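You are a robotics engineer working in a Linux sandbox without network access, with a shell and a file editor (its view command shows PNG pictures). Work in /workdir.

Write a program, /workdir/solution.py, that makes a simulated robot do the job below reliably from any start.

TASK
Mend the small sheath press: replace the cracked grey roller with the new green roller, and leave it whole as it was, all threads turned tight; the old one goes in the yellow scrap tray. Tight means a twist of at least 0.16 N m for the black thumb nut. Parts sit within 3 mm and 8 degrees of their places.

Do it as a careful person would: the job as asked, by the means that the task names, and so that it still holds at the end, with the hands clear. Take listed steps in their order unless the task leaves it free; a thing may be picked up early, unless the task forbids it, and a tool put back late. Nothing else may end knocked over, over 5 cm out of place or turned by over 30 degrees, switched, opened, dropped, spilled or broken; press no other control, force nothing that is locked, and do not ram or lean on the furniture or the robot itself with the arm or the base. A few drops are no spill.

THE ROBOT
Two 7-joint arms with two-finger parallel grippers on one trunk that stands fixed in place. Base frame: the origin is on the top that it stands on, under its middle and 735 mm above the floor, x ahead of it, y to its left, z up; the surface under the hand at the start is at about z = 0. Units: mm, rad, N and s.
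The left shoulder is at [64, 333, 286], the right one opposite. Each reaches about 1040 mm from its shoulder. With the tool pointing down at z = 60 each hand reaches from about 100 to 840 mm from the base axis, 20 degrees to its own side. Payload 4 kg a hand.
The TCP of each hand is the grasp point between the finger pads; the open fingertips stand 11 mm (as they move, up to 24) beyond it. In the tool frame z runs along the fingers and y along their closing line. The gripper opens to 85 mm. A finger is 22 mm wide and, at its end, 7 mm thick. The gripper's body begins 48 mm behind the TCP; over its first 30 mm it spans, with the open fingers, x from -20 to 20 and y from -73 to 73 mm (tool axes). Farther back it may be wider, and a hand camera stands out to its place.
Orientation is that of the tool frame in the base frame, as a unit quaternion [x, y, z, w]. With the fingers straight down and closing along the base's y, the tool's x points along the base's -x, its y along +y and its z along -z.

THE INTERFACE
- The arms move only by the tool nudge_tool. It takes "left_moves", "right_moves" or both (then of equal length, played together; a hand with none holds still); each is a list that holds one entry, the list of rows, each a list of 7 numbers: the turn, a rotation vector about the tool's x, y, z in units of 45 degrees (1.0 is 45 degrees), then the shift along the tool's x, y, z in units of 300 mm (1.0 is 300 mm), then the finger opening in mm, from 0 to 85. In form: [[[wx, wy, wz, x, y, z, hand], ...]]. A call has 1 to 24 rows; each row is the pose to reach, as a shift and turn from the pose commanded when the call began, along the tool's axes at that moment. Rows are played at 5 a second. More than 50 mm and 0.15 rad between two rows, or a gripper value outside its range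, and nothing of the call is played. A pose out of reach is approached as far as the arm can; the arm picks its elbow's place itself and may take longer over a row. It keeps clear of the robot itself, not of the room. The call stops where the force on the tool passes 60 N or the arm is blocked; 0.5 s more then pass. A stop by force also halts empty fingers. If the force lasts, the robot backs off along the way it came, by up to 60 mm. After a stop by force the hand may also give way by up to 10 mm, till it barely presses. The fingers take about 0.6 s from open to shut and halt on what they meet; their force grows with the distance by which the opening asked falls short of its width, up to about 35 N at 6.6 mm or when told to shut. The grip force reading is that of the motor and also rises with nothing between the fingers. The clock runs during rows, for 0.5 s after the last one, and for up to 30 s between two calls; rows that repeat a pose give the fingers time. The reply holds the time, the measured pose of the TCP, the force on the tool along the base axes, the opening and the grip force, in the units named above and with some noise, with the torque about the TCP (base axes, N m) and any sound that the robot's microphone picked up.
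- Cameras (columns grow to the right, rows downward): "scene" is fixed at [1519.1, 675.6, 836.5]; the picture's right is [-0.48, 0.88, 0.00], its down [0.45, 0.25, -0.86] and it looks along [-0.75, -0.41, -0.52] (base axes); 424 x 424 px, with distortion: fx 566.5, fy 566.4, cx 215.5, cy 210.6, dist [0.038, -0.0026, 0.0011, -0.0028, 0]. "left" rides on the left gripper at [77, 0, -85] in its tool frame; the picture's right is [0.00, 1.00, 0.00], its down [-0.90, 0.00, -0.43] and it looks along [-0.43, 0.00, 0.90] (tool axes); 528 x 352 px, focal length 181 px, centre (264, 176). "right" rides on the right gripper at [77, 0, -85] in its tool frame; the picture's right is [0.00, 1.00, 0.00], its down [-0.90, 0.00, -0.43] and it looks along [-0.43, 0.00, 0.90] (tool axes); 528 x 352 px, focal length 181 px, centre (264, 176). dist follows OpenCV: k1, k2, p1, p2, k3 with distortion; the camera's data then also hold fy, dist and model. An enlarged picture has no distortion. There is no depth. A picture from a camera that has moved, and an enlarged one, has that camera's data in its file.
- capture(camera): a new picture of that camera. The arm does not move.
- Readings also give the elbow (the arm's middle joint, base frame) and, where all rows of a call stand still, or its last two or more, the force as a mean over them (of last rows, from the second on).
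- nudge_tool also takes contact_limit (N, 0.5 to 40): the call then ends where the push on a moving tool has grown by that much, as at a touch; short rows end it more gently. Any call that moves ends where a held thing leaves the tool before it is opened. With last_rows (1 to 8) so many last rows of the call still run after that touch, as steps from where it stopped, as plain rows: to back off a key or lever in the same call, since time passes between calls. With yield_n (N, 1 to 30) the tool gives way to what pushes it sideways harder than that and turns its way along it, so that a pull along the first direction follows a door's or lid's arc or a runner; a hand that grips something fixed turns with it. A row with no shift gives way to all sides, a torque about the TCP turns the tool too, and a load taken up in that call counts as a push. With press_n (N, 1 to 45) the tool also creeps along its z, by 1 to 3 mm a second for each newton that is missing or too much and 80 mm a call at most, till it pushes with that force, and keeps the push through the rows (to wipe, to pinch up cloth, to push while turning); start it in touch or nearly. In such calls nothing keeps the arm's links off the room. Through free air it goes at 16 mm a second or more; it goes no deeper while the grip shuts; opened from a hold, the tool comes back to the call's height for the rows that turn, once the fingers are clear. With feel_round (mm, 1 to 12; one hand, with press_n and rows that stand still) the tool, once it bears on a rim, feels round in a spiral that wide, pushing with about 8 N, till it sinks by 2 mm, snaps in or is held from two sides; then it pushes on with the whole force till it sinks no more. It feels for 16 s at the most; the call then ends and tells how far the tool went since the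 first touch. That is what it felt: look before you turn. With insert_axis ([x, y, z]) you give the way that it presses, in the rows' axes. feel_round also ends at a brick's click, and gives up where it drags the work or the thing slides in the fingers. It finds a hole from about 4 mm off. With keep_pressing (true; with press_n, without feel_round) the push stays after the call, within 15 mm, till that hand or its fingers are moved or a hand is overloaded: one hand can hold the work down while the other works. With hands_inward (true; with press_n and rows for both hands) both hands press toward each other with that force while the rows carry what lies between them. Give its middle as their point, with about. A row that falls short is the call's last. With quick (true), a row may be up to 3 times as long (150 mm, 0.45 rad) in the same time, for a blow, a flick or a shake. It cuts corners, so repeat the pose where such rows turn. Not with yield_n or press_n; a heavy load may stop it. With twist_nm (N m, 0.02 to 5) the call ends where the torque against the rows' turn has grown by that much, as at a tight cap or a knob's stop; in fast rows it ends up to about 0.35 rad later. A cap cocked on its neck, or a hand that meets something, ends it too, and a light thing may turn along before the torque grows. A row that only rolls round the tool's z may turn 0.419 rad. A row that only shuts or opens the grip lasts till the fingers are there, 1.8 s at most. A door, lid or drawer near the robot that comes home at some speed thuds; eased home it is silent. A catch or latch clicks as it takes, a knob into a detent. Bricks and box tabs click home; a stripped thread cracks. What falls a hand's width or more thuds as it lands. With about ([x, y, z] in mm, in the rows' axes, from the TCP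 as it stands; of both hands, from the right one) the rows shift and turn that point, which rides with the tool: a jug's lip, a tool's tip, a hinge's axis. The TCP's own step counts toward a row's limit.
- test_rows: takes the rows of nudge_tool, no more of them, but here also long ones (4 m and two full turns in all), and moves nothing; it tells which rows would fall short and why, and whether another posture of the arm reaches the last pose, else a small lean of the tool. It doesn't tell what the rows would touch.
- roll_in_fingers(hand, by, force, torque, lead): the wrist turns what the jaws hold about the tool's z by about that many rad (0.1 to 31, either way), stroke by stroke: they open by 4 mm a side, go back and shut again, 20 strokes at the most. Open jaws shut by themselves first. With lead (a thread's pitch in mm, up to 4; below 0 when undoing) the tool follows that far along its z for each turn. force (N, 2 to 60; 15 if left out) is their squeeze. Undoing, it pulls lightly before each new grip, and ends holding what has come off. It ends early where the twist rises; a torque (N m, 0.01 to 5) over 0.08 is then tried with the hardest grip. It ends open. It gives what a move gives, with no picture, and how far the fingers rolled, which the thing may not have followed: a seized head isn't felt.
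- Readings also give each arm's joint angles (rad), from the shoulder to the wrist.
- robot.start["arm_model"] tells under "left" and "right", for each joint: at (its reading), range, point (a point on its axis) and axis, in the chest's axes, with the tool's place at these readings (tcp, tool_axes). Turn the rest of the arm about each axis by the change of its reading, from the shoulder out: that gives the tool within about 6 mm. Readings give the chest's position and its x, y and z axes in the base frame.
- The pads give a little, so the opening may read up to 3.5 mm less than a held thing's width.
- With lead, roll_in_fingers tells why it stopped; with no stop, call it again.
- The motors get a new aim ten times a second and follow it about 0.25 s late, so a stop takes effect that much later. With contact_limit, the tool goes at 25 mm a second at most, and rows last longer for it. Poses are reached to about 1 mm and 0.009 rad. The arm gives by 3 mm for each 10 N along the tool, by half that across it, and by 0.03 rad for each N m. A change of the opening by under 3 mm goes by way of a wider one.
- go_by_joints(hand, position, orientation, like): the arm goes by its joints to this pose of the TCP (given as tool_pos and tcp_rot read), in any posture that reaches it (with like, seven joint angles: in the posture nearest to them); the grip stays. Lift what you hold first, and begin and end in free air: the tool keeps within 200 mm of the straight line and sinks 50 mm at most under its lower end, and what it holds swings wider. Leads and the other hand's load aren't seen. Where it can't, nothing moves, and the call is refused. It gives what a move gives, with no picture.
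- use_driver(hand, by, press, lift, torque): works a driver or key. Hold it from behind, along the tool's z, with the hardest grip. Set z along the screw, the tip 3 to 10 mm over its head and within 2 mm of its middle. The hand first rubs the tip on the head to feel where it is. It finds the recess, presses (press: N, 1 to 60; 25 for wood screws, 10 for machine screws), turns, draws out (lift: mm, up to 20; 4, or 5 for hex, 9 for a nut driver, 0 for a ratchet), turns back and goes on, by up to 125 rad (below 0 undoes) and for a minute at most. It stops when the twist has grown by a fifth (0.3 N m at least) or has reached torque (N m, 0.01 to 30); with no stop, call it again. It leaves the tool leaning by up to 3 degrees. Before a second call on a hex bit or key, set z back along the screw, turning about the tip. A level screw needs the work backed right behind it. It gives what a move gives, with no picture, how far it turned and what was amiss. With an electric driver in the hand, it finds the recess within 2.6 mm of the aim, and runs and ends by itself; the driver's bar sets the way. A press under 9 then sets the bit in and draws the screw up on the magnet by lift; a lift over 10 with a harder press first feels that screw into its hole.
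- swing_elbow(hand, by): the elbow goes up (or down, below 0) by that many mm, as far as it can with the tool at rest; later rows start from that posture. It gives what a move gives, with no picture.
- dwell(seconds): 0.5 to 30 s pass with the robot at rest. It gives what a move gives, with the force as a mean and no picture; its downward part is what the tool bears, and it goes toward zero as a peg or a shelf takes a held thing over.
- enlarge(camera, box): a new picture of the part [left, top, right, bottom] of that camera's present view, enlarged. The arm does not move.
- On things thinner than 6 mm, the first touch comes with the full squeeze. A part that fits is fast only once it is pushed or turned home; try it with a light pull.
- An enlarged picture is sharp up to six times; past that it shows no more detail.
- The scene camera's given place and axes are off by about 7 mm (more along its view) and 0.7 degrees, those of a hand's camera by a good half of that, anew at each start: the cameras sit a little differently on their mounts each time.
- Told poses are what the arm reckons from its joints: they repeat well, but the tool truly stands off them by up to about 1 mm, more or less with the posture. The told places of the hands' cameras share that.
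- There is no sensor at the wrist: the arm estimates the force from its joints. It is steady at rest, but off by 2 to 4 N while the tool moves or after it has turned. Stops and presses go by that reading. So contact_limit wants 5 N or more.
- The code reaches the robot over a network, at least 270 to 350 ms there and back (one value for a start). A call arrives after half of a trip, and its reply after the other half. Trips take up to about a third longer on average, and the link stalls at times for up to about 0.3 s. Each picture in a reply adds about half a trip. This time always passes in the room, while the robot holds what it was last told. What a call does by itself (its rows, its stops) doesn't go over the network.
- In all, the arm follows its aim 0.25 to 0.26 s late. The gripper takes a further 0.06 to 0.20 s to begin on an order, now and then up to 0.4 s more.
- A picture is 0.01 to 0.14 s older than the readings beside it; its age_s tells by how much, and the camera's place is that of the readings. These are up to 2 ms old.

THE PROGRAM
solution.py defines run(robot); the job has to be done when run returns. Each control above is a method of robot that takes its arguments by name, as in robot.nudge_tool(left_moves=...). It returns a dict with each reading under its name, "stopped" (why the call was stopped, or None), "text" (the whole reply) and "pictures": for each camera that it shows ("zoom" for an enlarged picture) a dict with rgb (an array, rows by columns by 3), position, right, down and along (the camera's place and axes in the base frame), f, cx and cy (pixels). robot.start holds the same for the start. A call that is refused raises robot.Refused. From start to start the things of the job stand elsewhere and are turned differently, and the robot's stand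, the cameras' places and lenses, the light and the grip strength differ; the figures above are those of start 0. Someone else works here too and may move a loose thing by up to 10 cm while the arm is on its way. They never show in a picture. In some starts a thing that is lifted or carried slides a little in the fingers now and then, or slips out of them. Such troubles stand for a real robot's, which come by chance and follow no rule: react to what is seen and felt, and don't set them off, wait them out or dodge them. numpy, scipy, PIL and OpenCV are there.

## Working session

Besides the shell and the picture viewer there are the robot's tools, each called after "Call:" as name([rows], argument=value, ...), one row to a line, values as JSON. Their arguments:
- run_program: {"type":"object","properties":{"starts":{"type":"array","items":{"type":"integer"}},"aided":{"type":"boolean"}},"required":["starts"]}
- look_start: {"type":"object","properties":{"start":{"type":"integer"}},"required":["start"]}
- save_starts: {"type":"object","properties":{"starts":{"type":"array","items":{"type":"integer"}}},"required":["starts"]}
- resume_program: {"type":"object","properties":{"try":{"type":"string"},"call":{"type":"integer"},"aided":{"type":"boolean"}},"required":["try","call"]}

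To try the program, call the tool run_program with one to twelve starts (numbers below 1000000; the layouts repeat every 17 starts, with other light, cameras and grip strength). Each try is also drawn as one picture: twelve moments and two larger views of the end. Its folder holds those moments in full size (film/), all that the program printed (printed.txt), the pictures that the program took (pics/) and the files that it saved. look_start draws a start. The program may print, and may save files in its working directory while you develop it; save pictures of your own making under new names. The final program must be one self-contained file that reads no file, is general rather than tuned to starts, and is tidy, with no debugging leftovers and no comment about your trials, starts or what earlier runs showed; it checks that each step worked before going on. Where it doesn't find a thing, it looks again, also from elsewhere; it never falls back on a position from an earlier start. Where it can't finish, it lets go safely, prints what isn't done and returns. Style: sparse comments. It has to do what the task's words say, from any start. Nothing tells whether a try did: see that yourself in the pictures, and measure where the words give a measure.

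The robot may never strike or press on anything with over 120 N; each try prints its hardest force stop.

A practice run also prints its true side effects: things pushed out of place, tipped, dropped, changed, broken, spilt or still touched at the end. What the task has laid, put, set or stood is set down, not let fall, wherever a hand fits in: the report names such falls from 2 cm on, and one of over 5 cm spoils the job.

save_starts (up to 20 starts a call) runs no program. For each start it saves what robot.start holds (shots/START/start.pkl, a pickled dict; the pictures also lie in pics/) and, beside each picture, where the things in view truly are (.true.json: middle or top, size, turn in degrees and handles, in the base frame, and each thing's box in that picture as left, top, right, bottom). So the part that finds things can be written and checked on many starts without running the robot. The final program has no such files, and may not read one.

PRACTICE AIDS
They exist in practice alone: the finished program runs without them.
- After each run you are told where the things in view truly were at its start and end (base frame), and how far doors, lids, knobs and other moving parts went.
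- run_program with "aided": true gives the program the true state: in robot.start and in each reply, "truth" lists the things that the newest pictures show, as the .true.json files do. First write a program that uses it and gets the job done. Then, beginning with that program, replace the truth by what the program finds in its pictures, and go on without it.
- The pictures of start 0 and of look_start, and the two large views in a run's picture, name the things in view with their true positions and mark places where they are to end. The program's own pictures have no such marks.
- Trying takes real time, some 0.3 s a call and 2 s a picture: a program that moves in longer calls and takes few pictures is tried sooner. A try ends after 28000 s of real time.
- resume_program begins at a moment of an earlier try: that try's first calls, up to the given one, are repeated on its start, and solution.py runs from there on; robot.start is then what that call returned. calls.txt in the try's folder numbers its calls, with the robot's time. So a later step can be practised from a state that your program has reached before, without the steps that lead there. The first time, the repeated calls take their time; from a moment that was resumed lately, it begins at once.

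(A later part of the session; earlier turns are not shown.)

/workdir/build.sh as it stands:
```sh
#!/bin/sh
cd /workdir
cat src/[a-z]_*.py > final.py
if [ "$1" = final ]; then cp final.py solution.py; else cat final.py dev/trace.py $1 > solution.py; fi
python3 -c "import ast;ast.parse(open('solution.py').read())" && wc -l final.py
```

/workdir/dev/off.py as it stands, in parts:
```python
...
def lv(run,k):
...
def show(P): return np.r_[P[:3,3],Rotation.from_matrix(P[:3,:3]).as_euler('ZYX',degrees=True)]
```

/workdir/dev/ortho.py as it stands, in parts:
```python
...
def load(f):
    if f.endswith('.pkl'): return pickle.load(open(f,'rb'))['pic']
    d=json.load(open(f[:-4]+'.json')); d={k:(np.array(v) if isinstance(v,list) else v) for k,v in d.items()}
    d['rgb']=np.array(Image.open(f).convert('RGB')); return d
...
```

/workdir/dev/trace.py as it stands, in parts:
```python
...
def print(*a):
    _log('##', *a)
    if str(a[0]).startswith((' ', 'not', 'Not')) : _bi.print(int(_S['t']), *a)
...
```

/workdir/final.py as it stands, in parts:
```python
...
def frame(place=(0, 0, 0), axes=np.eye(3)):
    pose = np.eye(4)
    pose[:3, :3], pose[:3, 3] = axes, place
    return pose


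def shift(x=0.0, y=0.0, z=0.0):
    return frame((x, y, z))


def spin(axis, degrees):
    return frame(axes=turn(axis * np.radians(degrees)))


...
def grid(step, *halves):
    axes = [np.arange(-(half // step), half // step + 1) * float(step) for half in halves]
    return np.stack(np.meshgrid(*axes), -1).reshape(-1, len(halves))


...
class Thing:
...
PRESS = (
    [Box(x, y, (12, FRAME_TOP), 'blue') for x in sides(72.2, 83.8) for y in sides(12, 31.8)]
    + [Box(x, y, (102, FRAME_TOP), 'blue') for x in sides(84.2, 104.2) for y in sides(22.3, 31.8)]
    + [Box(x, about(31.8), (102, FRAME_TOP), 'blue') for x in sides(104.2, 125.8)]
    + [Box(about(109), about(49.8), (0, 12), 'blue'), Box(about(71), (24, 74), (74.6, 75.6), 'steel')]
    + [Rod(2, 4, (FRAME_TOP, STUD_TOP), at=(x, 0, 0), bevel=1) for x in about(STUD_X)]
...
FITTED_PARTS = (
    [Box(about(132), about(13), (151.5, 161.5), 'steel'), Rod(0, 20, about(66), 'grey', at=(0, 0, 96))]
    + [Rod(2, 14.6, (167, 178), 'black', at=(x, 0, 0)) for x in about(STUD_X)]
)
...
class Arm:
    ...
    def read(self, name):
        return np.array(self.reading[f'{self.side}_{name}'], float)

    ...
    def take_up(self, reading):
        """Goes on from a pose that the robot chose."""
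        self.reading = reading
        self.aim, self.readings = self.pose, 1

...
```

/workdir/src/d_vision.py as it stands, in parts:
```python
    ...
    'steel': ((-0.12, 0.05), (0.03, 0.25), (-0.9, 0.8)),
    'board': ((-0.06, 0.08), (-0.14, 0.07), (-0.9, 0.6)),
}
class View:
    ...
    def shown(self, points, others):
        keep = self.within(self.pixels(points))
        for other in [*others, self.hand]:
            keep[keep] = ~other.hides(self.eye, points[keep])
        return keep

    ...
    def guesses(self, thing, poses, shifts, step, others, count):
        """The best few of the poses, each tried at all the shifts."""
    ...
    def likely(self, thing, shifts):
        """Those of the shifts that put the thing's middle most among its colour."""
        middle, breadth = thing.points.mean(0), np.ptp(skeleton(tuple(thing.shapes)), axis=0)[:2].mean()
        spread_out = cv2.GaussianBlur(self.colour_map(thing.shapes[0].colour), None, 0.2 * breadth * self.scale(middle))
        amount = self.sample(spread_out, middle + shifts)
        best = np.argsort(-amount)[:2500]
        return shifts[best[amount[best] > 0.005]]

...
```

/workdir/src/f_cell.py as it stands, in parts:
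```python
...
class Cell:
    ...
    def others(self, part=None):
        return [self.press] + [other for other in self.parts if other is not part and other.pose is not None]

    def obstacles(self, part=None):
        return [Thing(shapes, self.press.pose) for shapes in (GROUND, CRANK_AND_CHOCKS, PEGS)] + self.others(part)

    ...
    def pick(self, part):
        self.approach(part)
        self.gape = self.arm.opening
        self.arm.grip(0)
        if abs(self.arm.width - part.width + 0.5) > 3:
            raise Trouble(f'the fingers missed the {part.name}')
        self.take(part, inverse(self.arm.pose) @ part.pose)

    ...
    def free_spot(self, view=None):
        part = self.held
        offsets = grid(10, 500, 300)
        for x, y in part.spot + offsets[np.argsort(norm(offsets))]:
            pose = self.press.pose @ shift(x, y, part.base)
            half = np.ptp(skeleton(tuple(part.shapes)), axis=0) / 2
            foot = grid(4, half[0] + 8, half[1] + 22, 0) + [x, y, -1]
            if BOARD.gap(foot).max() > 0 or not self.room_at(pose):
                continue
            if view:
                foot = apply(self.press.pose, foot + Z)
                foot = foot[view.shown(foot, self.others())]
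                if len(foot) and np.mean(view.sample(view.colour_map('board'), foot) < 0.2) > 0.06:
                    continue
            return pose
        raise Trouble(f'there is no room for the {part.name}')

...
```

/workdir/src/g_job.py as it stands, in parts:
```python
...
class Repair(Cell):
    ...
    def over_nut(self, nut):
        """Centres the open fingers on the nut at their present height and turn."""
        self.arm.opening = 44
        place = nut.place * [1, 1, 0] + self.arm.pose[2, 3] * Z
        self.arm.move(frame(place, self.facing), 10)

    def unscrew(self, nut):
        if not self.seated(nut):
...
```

View /workdir/pics/m.png

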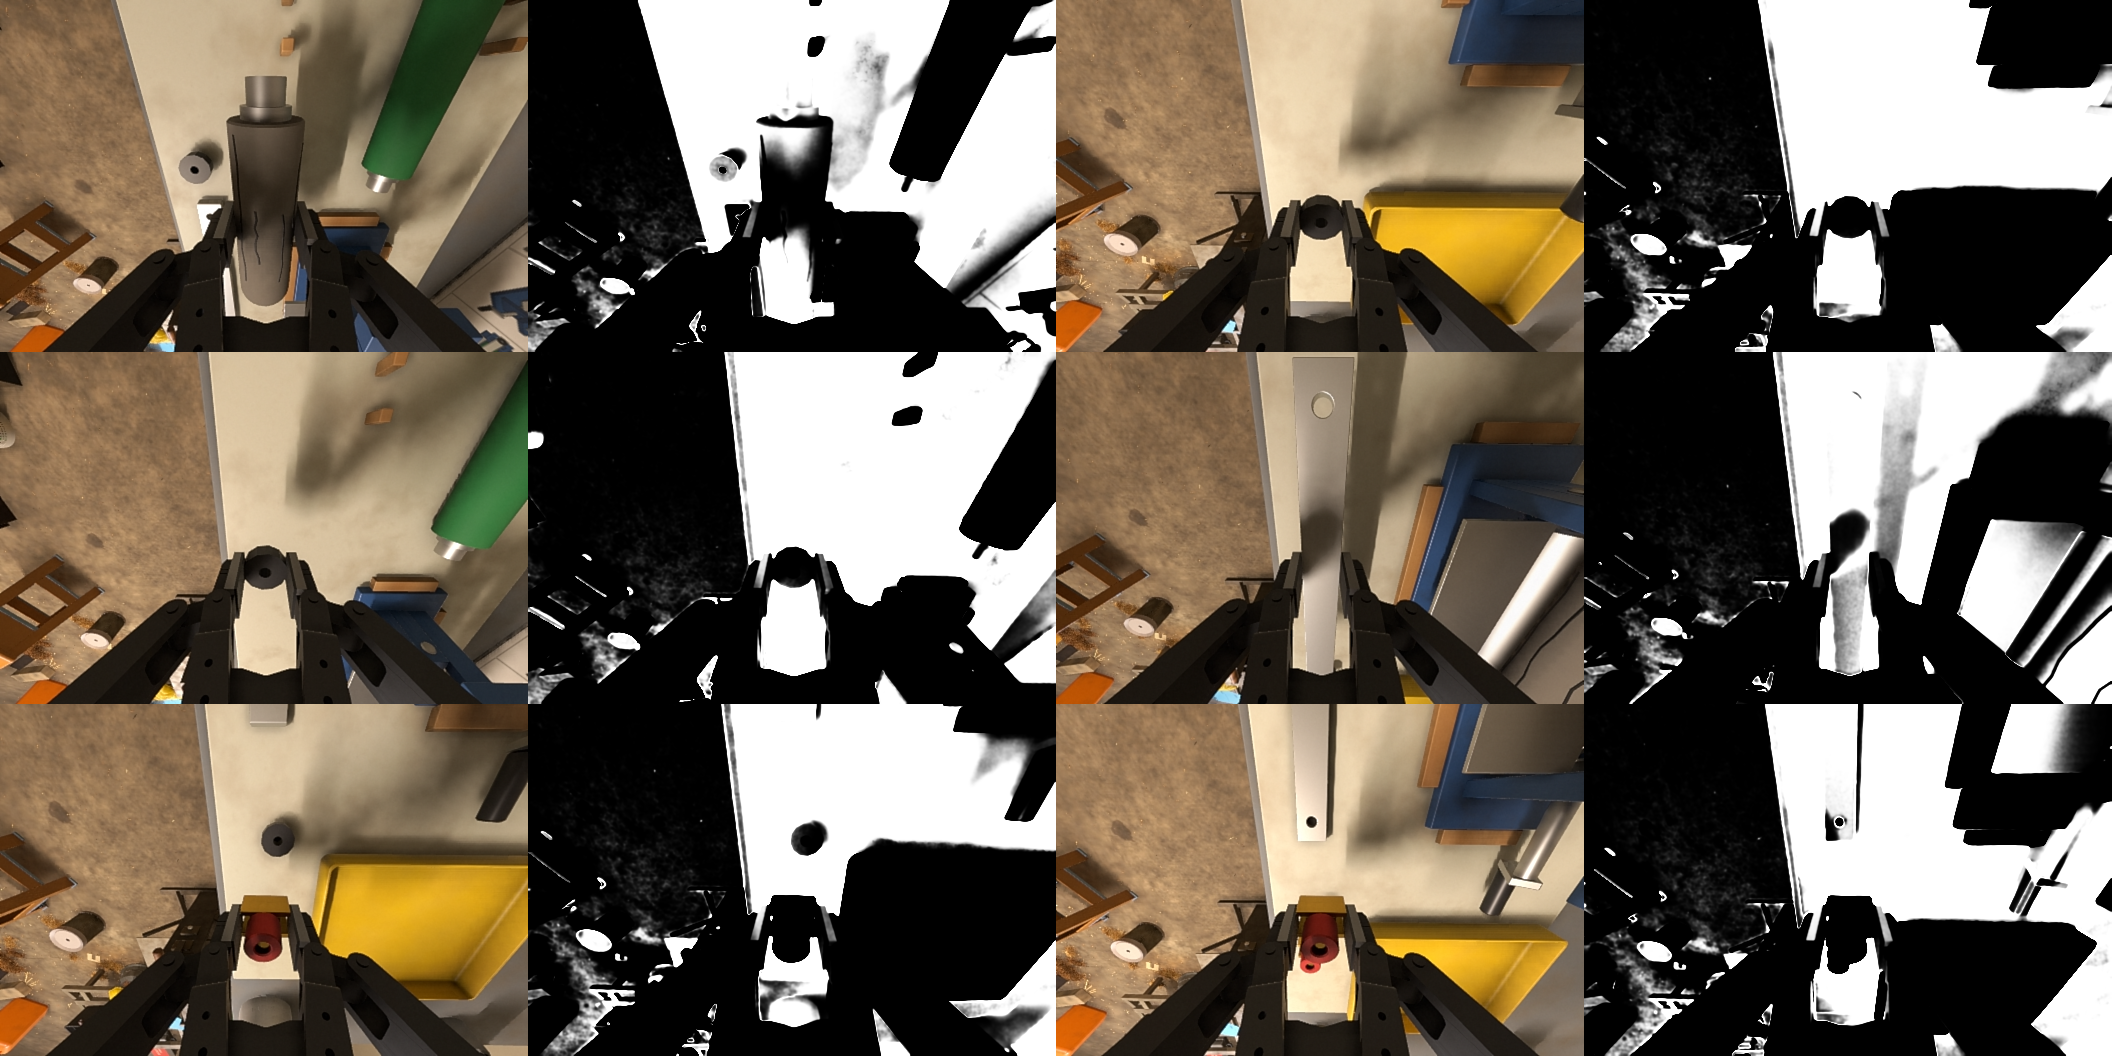

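```bash
cd /workdir && python3 - <<'EOF'
s=open('src/f_cell.py').read()
s=s.replace("""        return [self.press] + [other for other in self.parts if other is not part and other.pose is not None]""",
"""        return [self.press] + [other for other in self.parts if other.pose is not None and other.name != (part and part.name)]""")
s=s.replace("foot = foot[view.shown(foot, self.others())]","foot = foot[view.shown(foot, self.obstacles()[1:])]")
s=s.replace("        self.gape = self.arm.opening\n","")
open('src/f_cell.py','w').write(s)
s=open('src/d_vision.py').read()
s=s.replace("'board': ((-0.06, 0.08), (-0.14, 0.07), (-0.9, 0.6))","'board': ((-0.06, 0.08), (-0.17, 0.07), (-1.1, 0.6))")
s=s.replace("np.argsort(-amount)[:2500]","np.argsort(-amount)[:5000]")
open('src/d_vision.py','w').write(s)
s=open('src/g_job.py').read()
s=s.replace("""                place = nut.place * [1, 1, 0] + self.arm.pose[2, 3] * Z
                self.arm.aim = frame(place, self.arm.aim[:3, :3])
                self.arm.take_up(self.arm.reading)
""","")
open('src/g_job.py','w').write(s)
EOF
python3 - <<'EOF'
exec(open('/workdir/dev/off.py').read())
view=lv('011_',11)
whole = Thing(PRESS + FITTED_PARTS, shift(*view.tool[:2, 3], 12))
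t=time.time()
shifts = view.likely(whole, grid(6, 330, 330, 0))
print(len(shifts))
for pose in view.guesses(whole, [whole.pose @ spin(Z, yaw) for yaw in range(0, 360, 6)], shifts, 6, [], 4): print(show(pose))
print(time.time()-t)
EOF
./build.sh
```

```text
3572
[580.49 177.92  12.     0.     0.     0.  ]
[604.49 177.92  12.     0.     0.     0.  ]
[544.49 177.92  12.     0.     0.     0.  ]
[580.49 177.92  12.   180.     0.     0.  ]
4.407285451889038
1240 final.py
```

Call:
run_program(starts=[0,9,14,2], aided=true)

```text
start 0: the program ran to its end; ended at 692 s after 168 calls; force stops 0; side effects: mangle roller is still touched; picture: runs/014_start0/film.png
truly, at the start (base frame, mm): green roller middle [831.0, 156.0, 32.0], turned 174.0 degrees; brass bearing block middle [658.0, 179.0, 138.0], turned -180.0 degrees; red rubber spring middle [658.0, 180.0, 153.0], turned -180.0 degrees; brass bearing block middle [502.0, 179.0, 138.0], turned -180.0 degrees; red rubber spring middle [502.0, 180.0, 153.0], turned 180.0 degrees; top bar middle [580.0, 179.0, 168.0], turned 180.0 degrees; black thumb nut middle [695.0, 179.0, 182.0], turned -180.0 degrees; black thumb nut middle [465.0, 179.0, 182.0], turned -180.0 degrees; cracked grey roller middle [580.0, 178.0, 108.0], turned -180.0 degrees; mangle scrap top [265.0, 169.0, 16.0], turned -180.0 degrees; sheath press leaflet middle [619.0, -134.0, 133.0], turned 163.0 degrees; yellow scrap tray middle [265.0, 168.0, 27.0], turned -180.0 degrees
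truly, at the end (base frame, mm): green roller middle [823.0, 158.0, 187.0], turned 173.0 degrees; brass bearing block middle [422.0, 323.0, 33.0], turned -180.0 degrees; red rubber spring middle [421.0, 324.0, 48.0], turned 163.0 degrees; brass bearing block middle [336.0, 333.0, 33.0], turned 180.0 degrees; red rubber spring middle [336.0, 333.0, 48.0], turned -165.0 degrees; top bar middle [590.0, 333.0, 17.0], turned 180.0 degrees; black thumb nut middle [765.0, 338.0, 20.0], turned 142.0 degrees; black thumb nut middle [412.0, 251.0, 20.0], turned 42.0 degrees; cracked grey roller middle [265.0, 168.0, 36.0], turned -90.0 degrees; mangle scrap top [265.0, 169.0, 16.0], turned 180.0 degrees; small sheath press middle [580.0, 191.0, 98.0], turned -180.0 degrees; small sheath press crank middle [567.0, 178.0, 66.0], turned to 386.6 degrees (shut 0.0, open 360.0); repair work board middle [565.0, 211.0, 17.0], turned -180.0 degrees; iron weight middle [1045.0, 30.0, 23.0], turned 0.0 degrees; sheath press leaflet middle [619.0, -134.0, 133.0], turned 163.0 degrees; red press plate middle [1085.0, -100.0, 13.0], turned 180.0 degrees
truly, parts that move: small sheath press crank turns from 0 (shut) to 360 (open) degrees: 17.4 at the start, 17.4 to 387.4 on the way, 386.6 at the end
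664   there is no room for the green roller
671   there is no room for the green roller
677   there is no room for the green roller
686   the green roller is stuck
692   the green roller is stuck
692 not done: fitting the green roller

start 9: the program ran to its end; ended at 672 s after 159 calls; force stops 0; side effects: none; picture: runs/014_start9/film.png
truly, at the start (base frame, mm): green roller middle [973.0, 195.0, 31.0], turned 170.0 degrees; brass bearing block middle [658.0, 179.0, 139.0], turned -180.0 degrees; red rubber spring middle [658.0, 179.0, 154.0], turned -180.0 degrees; brass bearing block middle [502.0, 179.0, 139.0], turned -180.0 degrees; red rubber spring middle [502.0, 179.0, 154.0], turned 180.0 degrees; top bar middle [580.0, 179.0, 169.0], turned -180.0 degrees; black thumb nut middle [695.0, 179.0, 182.0], turned -180.0 degrees; black thumb nut middle [465.0, 179.0, 182.0], turned -180.0 degrees; cracked grey roller middle [580.0, 178.0, 108.0], turned -180.0 degrees; mangle scrap top [265.0, 169.0, 16.0], turned -180.0 degrees; yellow scrap tray middle [265.0, 168.0, 27.0], turned -180.0 degrees
truly, at the end (base frame, mm): green roller middle [1137.0, 139.0, 20.0], turned -128.0 degrees; brass bearing block middle [421.0, 323.0, 33.0], turned -180.0 degrees; red rubber spring middle [420.0, 323.0, 48.0], turned 164.0 degrees; brass bearing block middle [336.0, 333.0, 33.0], turned -180.0 degrees; red rubber spring middle [337.0, 334.0, 48.0], turned -163.0 degrees; top bar middle [590.0, 333.0, 17.0], turned 180.0 degrees; black thumb nut middle [765.0, 338.0, 20.0], turned 141.0 degrees; black thumb nut middle [375.0, 323.0, 20.0], turned 41.0 degrees; cracked grey roller middle [265.0, 168.0, 36.0], turned 90.0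 degrees; mangle scrap top [265.0, 169.0, 16.0], turned 180.0 degrees; iron weight middle [1045.0, 30.0, 23.0], turned 0.0 degrees; small sheath press middle [580.0, 191.0, 98.0], turned -180.0 degrees; small sheath press crank middle [567.0, 178.0, 66.0], turned to 388.5 degrees (shut 0.0, open 360.0); repair work board middle [565.0, 211.0, 17.0], turned -180.0 degrees; sheath press leaflet middle [640.0, -89.0, 133.0], turned 176.0 degrees; blue parting plate middle [1209.0, 37.0, 11.0], turned -180.0 degrees
truly, parts that move: small sheath press crank turns from 0 (shut) to 360 (open) degrees: 8.7 at the start, 8.7 to 388.7 on the way, 388.5 at the end
669   the green roller cannot be gripped where it lies
669   the green roller cannot be gripped where it lies
669   the green roller cannot be gripped where it lies
669   the green roller cannot be gripped where it lies
669   the green roller cannot be gripped where it lies
669 not done: fitting the green roller

start 14: the program ran to its end; ended at 716 s after 174 calls; force stops 0; side effects: mangle roller is still touched; picture: runs/014_start14/film.png
truly, at the start (base frame, mm): green roller middle [945.0, 182.0, 32.0], turned -78.0 degrees; brass bearing block middle [658.0, 179.0, 139.0], turned -180.0 degrees; red rubber spring middle [658.0, 179.0, 154.0], turned 180.0 degrees; brass bearing block middle [502.0, 179.0, 139.0], turned -180.0 degrees; red rubber spring middle [502.0, 179.0, 154.0], turned 180.0 degrees; top bar middle [580.0, 179.0, 169.0], turned -180.0 degrees; black thumb nut middle [695.0, 179.0, 182.0], turned -180.0 degrees; black thumb nut middle [465.0, 179.0, 182.0], turned -180.0 degrees; cracked grey roller middle [580.0, 178.0, 108.0], turned -180.0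 degrees; mangle scrap top [265.0, 169.0, 16.0], turned -180.0 degrees; sheath press leaflet middle [607.0, -112.0, 133.0], turned 171.0 degrees; yellow scrap tray middle [265.0, 168.0, 27.0], turned -180.0 degrees
truly, at the end (base frame, mm): green roller middle [935.0, 184.0, 190.0], turned -78.0 degrees; brass bearing block middle [421.0, 323.0, 33.0], turned -179.0 degrees; red rubber spring middle [421.0, 324.0, 48.0], turned 163.0 degrees; brass bearing block middle [336.0, 333.0, 33.0], turned -179.0 degrees; red rubber spring middle [336.0, 334.0, 48.0], turned -162.0 degrees; top bar middle [590.0, 333.0, 17.0], turned -180.0 degrees; black thumb nut middle [766.0, 339.0, 20.0], turned 141.0 degrees; black thumb nut middle [376.0, 323.0, 20.0], turned 39.0 degrees; cracked grey roller middle [266.0, 168.0, 36.0], turned 90.0 degrees; mangle scrap top [265.0, 168.0, 16.0], turned -180.0 degrees; iron weight middle [1045.0, 30.0, 23.0], turned 0.0 degrees; blue parting plate middle [1205.0, 40.0, 11.0], turned 180.0 degrees; small sheath press middle [580.0, 191.0, 98.0], turned -180.0 degrees; red press plate middle [1085.0, -100.0, 13.0], turned 180.0 degrees; small sheath press crank middle [567.0, 178.0, 66.0], turned to 381.2 degrees (shut 0.0, open 360.0); repair work board middle [565.0, 211.0, 17.0], turned -180.0 degrees
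truly, parts that move: small sheath press crank turns from 0 (shut) to 360 (open) degrees: 8.7 at the start, 8.7 to 381.2 on the way, 381.2 at the end
684   there is no room for the green roller
697   there is no room for the green roller
704   the green roller is stuck
710   the green roller is stuck
715   the green roller is stuck
715 not done: fitting the green roller

start 2: the program ran to its end; ended at 714 s after 178 calls; force stops 0; side effects: mangle roller is still touched; picture: runs/014_start2/film.png
truly, at the start (base frame, mm): green roller middle [953.0, 132.0, 32.0], turned -179.0 degrees; brass bearing block middle [658.0, 178.0, 139.0], turned -180.0 degrees; brass bearing block middle [502.0, 178.0, 139.0], turned 180.0 degrees; red rubber spring middle [502.0, 179.0, 154.0], turned 180.0 degrees; top bar middle [580.0, 179.0, 169.0], turned 180.0 degrees; black thumb nut middle [695.0, 179.0, 182.0], turned -180.0 degrees; black thumb nut middle [465.0, 179.0, 182.0], turned -180.0 degrees; cracked grey roller middle [580.0, 178.0, 108.0], turned -180.0 degrees; mangle scrap top [265.0, 169.0, 16.0], turned -180.0 degrees; small sheath press crank middle [567.0, 178.0, 66.0], turned to 9.1 degrees (shut 0.0, open 360.0); small sheath press middle [580.0, 191.0, 98.0], turned -180.0 degrees; sheath press leaflet middle [741.0, -106.0, 133.0], turned 173.0 degrees; yellow scrap tray middle [265.0, 168.0, 27.0], turned -180.0 degrees; repair work board middle [565.0, 211.0, 17.0], turned -180.0 degrees
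truly, at the end (base frame, mm): green roller middle [936.0, 136.0, 159.0], turned -179.0 degrees; brass bearing block middle [421.0, 323.0, 33.0], turned -180.0 degrees; red rubber spring middle [420.0, 324.0, 48.0], turned 159.0 degrees; brass bearing block middle [336.0, 333.0, 33.0], turned -180.0 degrees; red rubber spring middle [336.0, 333.0, 48.0], turned -159.0 degrees; top bar middle [590.0, 333.0, 17.0], turned -180.0 degrees; black thumb nut middle [765.0, 339.0, 20.0], turned 135.0 degrees; black thumb nut middle [375.0, 323.0, 20.0], turned 39.0 degrees; cracked grey roller middle [265.0, 169.0, 36.0], turned 90.0 degrees; mangle scrap top [265.0, 168.0, 16.0], turned -180.0 degrees; iron weight middle [1045.0, 30.0, 23.0], turned 0.0 degrees; sheath press leaflet middle [741.0, -106.0, 133.0], turned 173.0 degrees; red press plate middle [1085.0, -100.0, 13.0], turned 180.0 degrees; blue parting plate middle [1205.0, 40.0, 11.0], turned 180.0 degrees; small sheath press middle [580.0, 191.0, 98.0], turned 180.0 degrees; small sheath press crank middle [567.0, 178.0, 66.0], turned to 378.2 degrees (shut 0.0, open 360.0)
truly, parts that move: small sheath press crank turns from 0 (shut) to 360 (open) degrees: 9.1 at the start, 9.1 to 378.2 on the way, 378.2 at the end
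535   the far nut met something on its way down
679   there is no room for the green roller
694   the green roller is stuck
700   there is no room for the green roller
708   the green roller is stuck
714   the green roller is stuck
714 not done: fitting the green roller
```

```bash
cd /workdir; ./lg 014_start0 626 672; echo; ./lg 014_start9 40 56 | grep -v nudge; ./lg 014_start9 645 ; echo; ./lg 014_start2 525 550
```

```text
 627.4 135 nudge 9 {'cl': 10} [579.1 177.5 122.1 -0. -0.1 -0.] F [0.6, 1.0, 0.1] w 56.0 
 629.3 136 nudge 1 [578.7 177.4 122.3 -0. -0.1 -0.] F [-2.1, 0.6, -0.2] w 39.6 
 632.0 137 nudge 9 {'cl': 12} [578.7 177.5 166.8 -0. -0.1 -0.] F [-0.3, -0.5, -2.8] w 39.6 
 632.0 hold 139 grey roller 0.86 [0.6 0. -14.2 0. 0.1 0.] true [579.0, 178.0, 152.0] 180.0 tilt 7 err [0.3 -0.6 0.3]
 637.9 140 nudge 19 [264.3 167.5 159.6 89.6 -0.1 -0.1] F [-0.7, -0.6, -0.9] w 39.6 
 637.9 track 141 scrap tray 0.76 [265. 167.8 11.5 -0.1 -0.3 -0.3] true [265.0, 168.0, 27.0] -180.0 tilt 0 err [-0.1 -0.1 -0.5]
 640.3 142 nudge 4 [264.9 167.1 69.2 89.8 0.3 -0.3] F [-0.3, -1.2, -1.7] w 39.6 
 640.3 hold 144 grey roller 0.87 [0.5 -0. -14. 0. 0.2 -0.] true [265.0, 168.0, 55.0] -90.0 tilt 7 err [-0.4 -0.8 0.8]
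 642.4 145 nudge 1 [265.3 167.4 57.2 89.8 0.3 -0.2] F [-0.5, 0.3, -0.1] w 39.6 
 644.4 146 nudge 4 {'cl': 8} [265.5 167. 50.6 89.9 -0. -0.2] F [-0.3, 0.1, -3.9] w 39.6 CONTACT
 645.6 147 nudge 1 [265.5 167. 50.7 89.9 -0. -0.3] F [-0.4, -0.6, -0.9] w 52.0 
 647.2 148 nudge 4 {'cl': 15} [265.1 167.1 70.2 89.9 0.1 -0.2] F [-1.6, 0.2, -2.0] w 52.0 
 648.2 149 nudge 1 [264.4 167.8 105.9 89.9 0.1 -0.2] F [-0.3, 0.3, -1.4] w 52.0 
 648.2 track 150 grey roller 0.85 [265.3 167.2 36.4 89.9 -0. -0.2] true [265.0, 168.0, 36.0] -90.0 tilt 7 err [0.3 -0.8 0.4]
 650.4 151 nudge 3 [264.5 167.3 196.2 89.9 0.2 -0.4] F [-0.6, 1.3, -0.7] w 52.0 
 650.4 track 152 scrap tray 0.84 [264.7 164.7 11.4 -0.1 -0.3 -0.1] true [265.0, 169.0, 27.0] 180.0 tilt 0 err [-0.4 -4.3 -0.6]
 650.4 ## fitting the green roller
 650.4 plan [180. 0. 0.] [-17.4 0. 13.8 0. -10. -0.] 56 0.0
 656.1 153 nudge 17 [806.6 158. 101.9 -6.4 -10.1 -0.2] F [1.7, -0.1, -0.7] w 56.0 
 656.1 track 154 green roller 0.88 [831.7 154.8 31.3 173.5 -0.1 -0.] true [831.0, 156.0, 32.0] 174.0 tilt 0 err [0.7 -1.2 -0.7]
 657.7 155 nudge 1 [809.7 157.3 81.4 -6.4 -10.1 -0.2] F [-1.1, -1.2, -0.1] w 56.0 
 660.3 156 nudge 9 {'cl': 10} [814.5 156.2 45.6 -6.4 -9.9 -0.1] F [1.4, 1.4, -1.0] w 56.0 
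 662.2 157 nudge 1 [814.6 157.2 45.5 -6.2 -9.9 0.1] F [-1.4, 3.0, 1.5] w 39.6 
 664.6 158 nudge 8 {'cl': 12} [814.4 156.6 80.5 -6.3 -9.8 -0.] F [-1.2, -0.8, -1.6] w 39.6 
 664.6 hold 160 green roller 0.91 [13.7 -0. -17. -0.1 9.5 -0.] true [831.0, 156.0, 66.0] 174.0 tilt 0 err [-0.5 -1.1 -0.4]
 664.6 ## there is no room for the green roller
 671.9 161 nudge 8 {'cl': 12} [813.9 156.7 114.9 -6.3 -9.8 -0.2] F [0.8, 0.8, -4.9] w 39.6 
 671.9 ## there is no room for the green roller

 44.9 press [580.2 179.5 11.2 0.1 -0. -0.] mount [1.9 0.3 0.3 0.1 -0.4 0.3] [182.1 163.2 130.6]
 44.9 ## finding the green roller
 51.5 track 26 green roller 0.51 [974.3 196.8 20.3 169.7 -1.2 0.] true [973.0, 195.0, 31.0] 170.0 tilt 10 err [1.3 1.8 -10.7]
 51.5 scan green roller True 1.9
 51.5 ## finding the scrap tray
 645.6 143 nudge 2 [265.1 169.1 69.8 90.3 0.2 0.2] F [2.5, -1.8, -3.6] w 40.0 
 645.6 hold 145 grey roller 0.83 [-0.4 0.1 -14.3 -0.3 0.4 -0.1] true [265.0, 168.0, 55.0] -90.0 tilt 7 err [-0.2 0.7 0.9]
 651.9 146 nudge 22 [265.5 168.9 58.7 -74.6 -0.2 -0.4] F [2.0, -1.4, -3.8] w 40.0 
 653.1 147 nudge 2 [265.6 168.8 58. -89.2 -0.3 -0.3] F [2.9, -1.6, -4.0] w 40.0 
 655.1 148 nudge 4 {'cl': 8} [265.4 168.1 50.1 -89.4 -0.1 -0.2] F [-0.3, 2.2, -1.3] w 40.0 CONTACT
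 656.3 149 nudge 1 [265.5 168.1 50.2 -89.4 -0.1 -0.2] F [0.3, 2.8, 1.1] w 52.9 
 657.9 150 nudge 4 {'cl': 15} [265.4 168.8 70.3 -89.4 -0.1 -0.2] F [-3.6, -2.0, 0.6] w 52.9 
 658.9 151 nudge 1 [265.5 168.4 105.2 -89.4 -0.1 -0.1] F [-1.8, -1.1, 0.2] w 52.9 
 658.9 track 152 grey roller 0.85 [265.2 168.2 36.3 -89.5 -0.1 -0.3] true [265.0, 168.0, 36.0] 90.0 tilt 7 err [0.2 0.2 0.3]
 661.0 153 nudge 3 [265.2 168.6 195.1 -89.4 -0.1 -0.2] F [-2.0, -0.8, 0.3] w 52.9 
 661.0 track 154 scrap tray 0.77 [264.9 169.3 11.5 0.1 0.1 0.4] true [265.0, 169.0, 27.0] 180.0 tilt 0 err [-0. 0.2 -0.5]
 661.0 ## fitting the green roller
 661.0 plan [180. 0. -9.] [-9. 0. 10.7 -0. -40. -0.] 56 0.0
 666.9 155 nudge 20 [932. 213.4 72.4 -2.8 -39.5 -11.6] F [-3.1, -2.3, -1.8] w 55.9 
 666.9 track 156 green roller 0.04 [974.3 196.8 20.3 169.7 -1.2 0.] true [1137.0, 139.0, 20.0] -128.0 tilt 73 err [-162.7 57.8 0.3]
 669.2 157 nudge 3 [889.3 209.4 180.6 1.6 -26.8 -4.6] F [-4.6, 0.5, 0.2] w 84.7 
 669.2 track 159 green roller 0.81 [1137.4 141.1 19.1 52.3 0.1 0.] true [1137.0, 139.0, 20.0] -128.0 tilt 73 err [0.4 2.1 -0.9]
 669.2 scan green roller True 1.6
 669.2 ## the green roller cannot be gripped where it lies
 669.2 ## the green roller cannot be gripped where it lies
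 669.2 ## the green roller cannot be gripped where it lies
 669.2 ## the green roller cannot be gripped where it lies
 669.2 ## the green roller cannot be gripped where it lies
 669.2 ## not done: fitting the green roller

 528.3 65 nudge 22 [756. 339.4 172. 0.3 -0.3 -0.] F [-1.3, -2.7, 3.3] w 29.2 
 530.0 66 nudge 3 [765. 340. 95.3 0.3 -0.2 0.1] F [-1.2, -4.3, 3.7] w 29.2 
 530.0 spot [185. 160. 8.] 0.0
 532.0 68 nudge 2 [764.4 340.3 60.4 0.3 -0.3 0.1] F [-2.1, -4.3, 3.6] w 29.2 
 532.0 hold 69 far nut 0.88 [-0.1 0. -19.8 0. 0.1 -0.1] true [764.0, 340.0, 40.0] 134.0 tilt 0 err [1. 0.3 1.6]
 533.8 70 nudge 1 [764.9 339. 48.1 -0.1 0. 0.1] F [-1.3, -3.4, 3.7] w 28.8 
 535.6 71 nudge 4 {'cl': 8} [765.4 339.2 47. 0. 0. 0.2] F [-0.6, -0.2, 0.4] w 28.8 CONTACT
 535.6 ## the far nut met something on its way down
 538.1 72 nudge 8 {'cl': 12} [765.6 340. 82.2 0. 0. 0.2] F [0.2, -0.1, -1.1] w 28.8 
 538.1 spot [185. 160. 8.] 0.0
 539.3 73 nudge 1 [765.8 340.8 94.7 0. 0. 0.2] F [0.3, 0.3, 0.0] w 28.8 
 539.3 spot [185. 160. 8.] 0.0
 541.3 75 nudge 2 [765.3 339.6 60.6 0. 0. 0.1] F [0.3, -0.4, 1.1] w 28.8 
 541.3 hold 76 far nut 0.88 [-0.1 -0. -25.9 0. -0.2 -0.1] true [765.0, 340.0, 34.0] 135.0 tilt 0 err [0.8 0.4 0.8]
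 543.0 77 nudge 1 [765. 339.6 54. 0. 0. 0.1] F [0.3, 0.3, 1.2] w 28.8 
 544.7 78 nudge 4 {'cl': 8} [765.6 339.8 46.8 0. 0. 0.2] F [-0.7, -0.3, 1.7] w 28.8 
 546.0 79 nudge 1 [765.5 339.5 44.9 0. 0. 0.2] F [0.6, -0.1, -1.1] w 42.0 
 547.6 80 nudge 4 {'cl': 15} [765.4 339.7 64.7 0. 0. 0.2] F [-0.5, 0.3, -0.2] w 42.0 
 548.6 81 nudge 1 [765.3 340.1 99.4 0. 0. 0.2] F [0.5, 0.1, -0.9] w 42.0 
 548.6 track 82 far nut 0.88 [765.6 339.9 21.2 0. -0. 0.3] true [765.0, 339.0, 20.0] 135.0 tilt 0 err [0.6 0.9 1.2]
 548.6 ## taking off the top bar
 548.6 plan [0. 0. 0.] [22. 0. 20.8 0. 0. -0.] 42 0.0
```

```bash
cd /workdir && cat > tr.py <<'EOF'
import pickle,glob,sys,numpy as np
# tr.py RUN name : the true places of a thing over the pictures, where they change
last=None
for f in sorted(glob.glob(f'/workdir/runs/{sys.argv[1]}*/v*.pkl')):
    d=pickle.load(open(f,'rb'))
    now=[(t['centre'],t['yaw'],t['tilt']) for t in d['truth'] if sys.argv[2] in t['name']]
    key=[np.round(np.array(c)/2).tolist() for c,_,_ in now]
    if now and key!=last: print(f[-8:-4], now)
    if now: last=key; lf=f
    elif len(sys.argv)>3: print(f[-8:-4],'-')
print('last seen',lf[-8:-4])
EOF
python3 tr.py 014_start0 nut; python3 tr.py 014_start9 green x | tr '\n' ' '; echo; for s in 0 2 14; do python3 tr.py 014_start$s/ green 2>/dev/null; done; sed -n 1,12p runs/014_start0/calls.txt | cut -c1-200
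```

```text
0005 [([695.0, 179.0, 182.0], -180.0, 0), ([465.0, 179.0, 182.0], -180.0, 0)]
0042 [([695.0, 179.0, 182.0], -180.0, 0), ([464.0, 178.0, 203.0], -118.0, 0)]
0045 [([695.0, 179.0, 182.0], -180.0, 0), ([374.0, 323.0, 74.0], 43.0, 0)]
0047 [([695.0, 179.0, 182.0], -180.0, 0), ([375.0, 322.0, 39.0], 42.0, 0)]
0053 [([695.0, 179.0, 182.0], -180.0, 0), ([375.0, 322.0, 20.0], 42.0, 0)]
0064 [([694.0, 178.0, 204.0], -68.0, 0), ([375.0, 322.0, 20.0], 42.0, 0)]
0067 [([765.0, 338.0, 74.0], 142.0, 0), ([375.0, 322.0, 20.0], 42.0, 0)]
0069 [([765.0, 338.0, 38.0], 142.0, 0), ([375.0, 322.0, 20.0], 42.0, 0)]
0075 [([765.0, 338.0, 20.0], 142.0, 0), ([375.0, 322.0, 20.0], 42.0, 0)]
0128 [([765.0, 338.0, 20.0], 142.0, 0), ([412.0, 251.0, 20.0], 42.0, 0)]
last seen 0160
0005 [([973.0, 195.0, 31.0], 170.0, 10)] 0156 [([1137.0, 139.0, 20.0], -128.0, 73)] last seen 0159 
1 2.4 s nudge_tool
2 11.5 s go_by_joints
3 12.9 s nudge_tool
4 13.9 s nudge_tool
5 14.3 s enlarge
6 14.8 s enlarge
7 16.4 s nudge_tool
8 17.4 s nudge_tool
9 17.8 s enlarge
10 18.2 s enlarge
11 19.4 s enlarge
12 25.1 s enlarge
```

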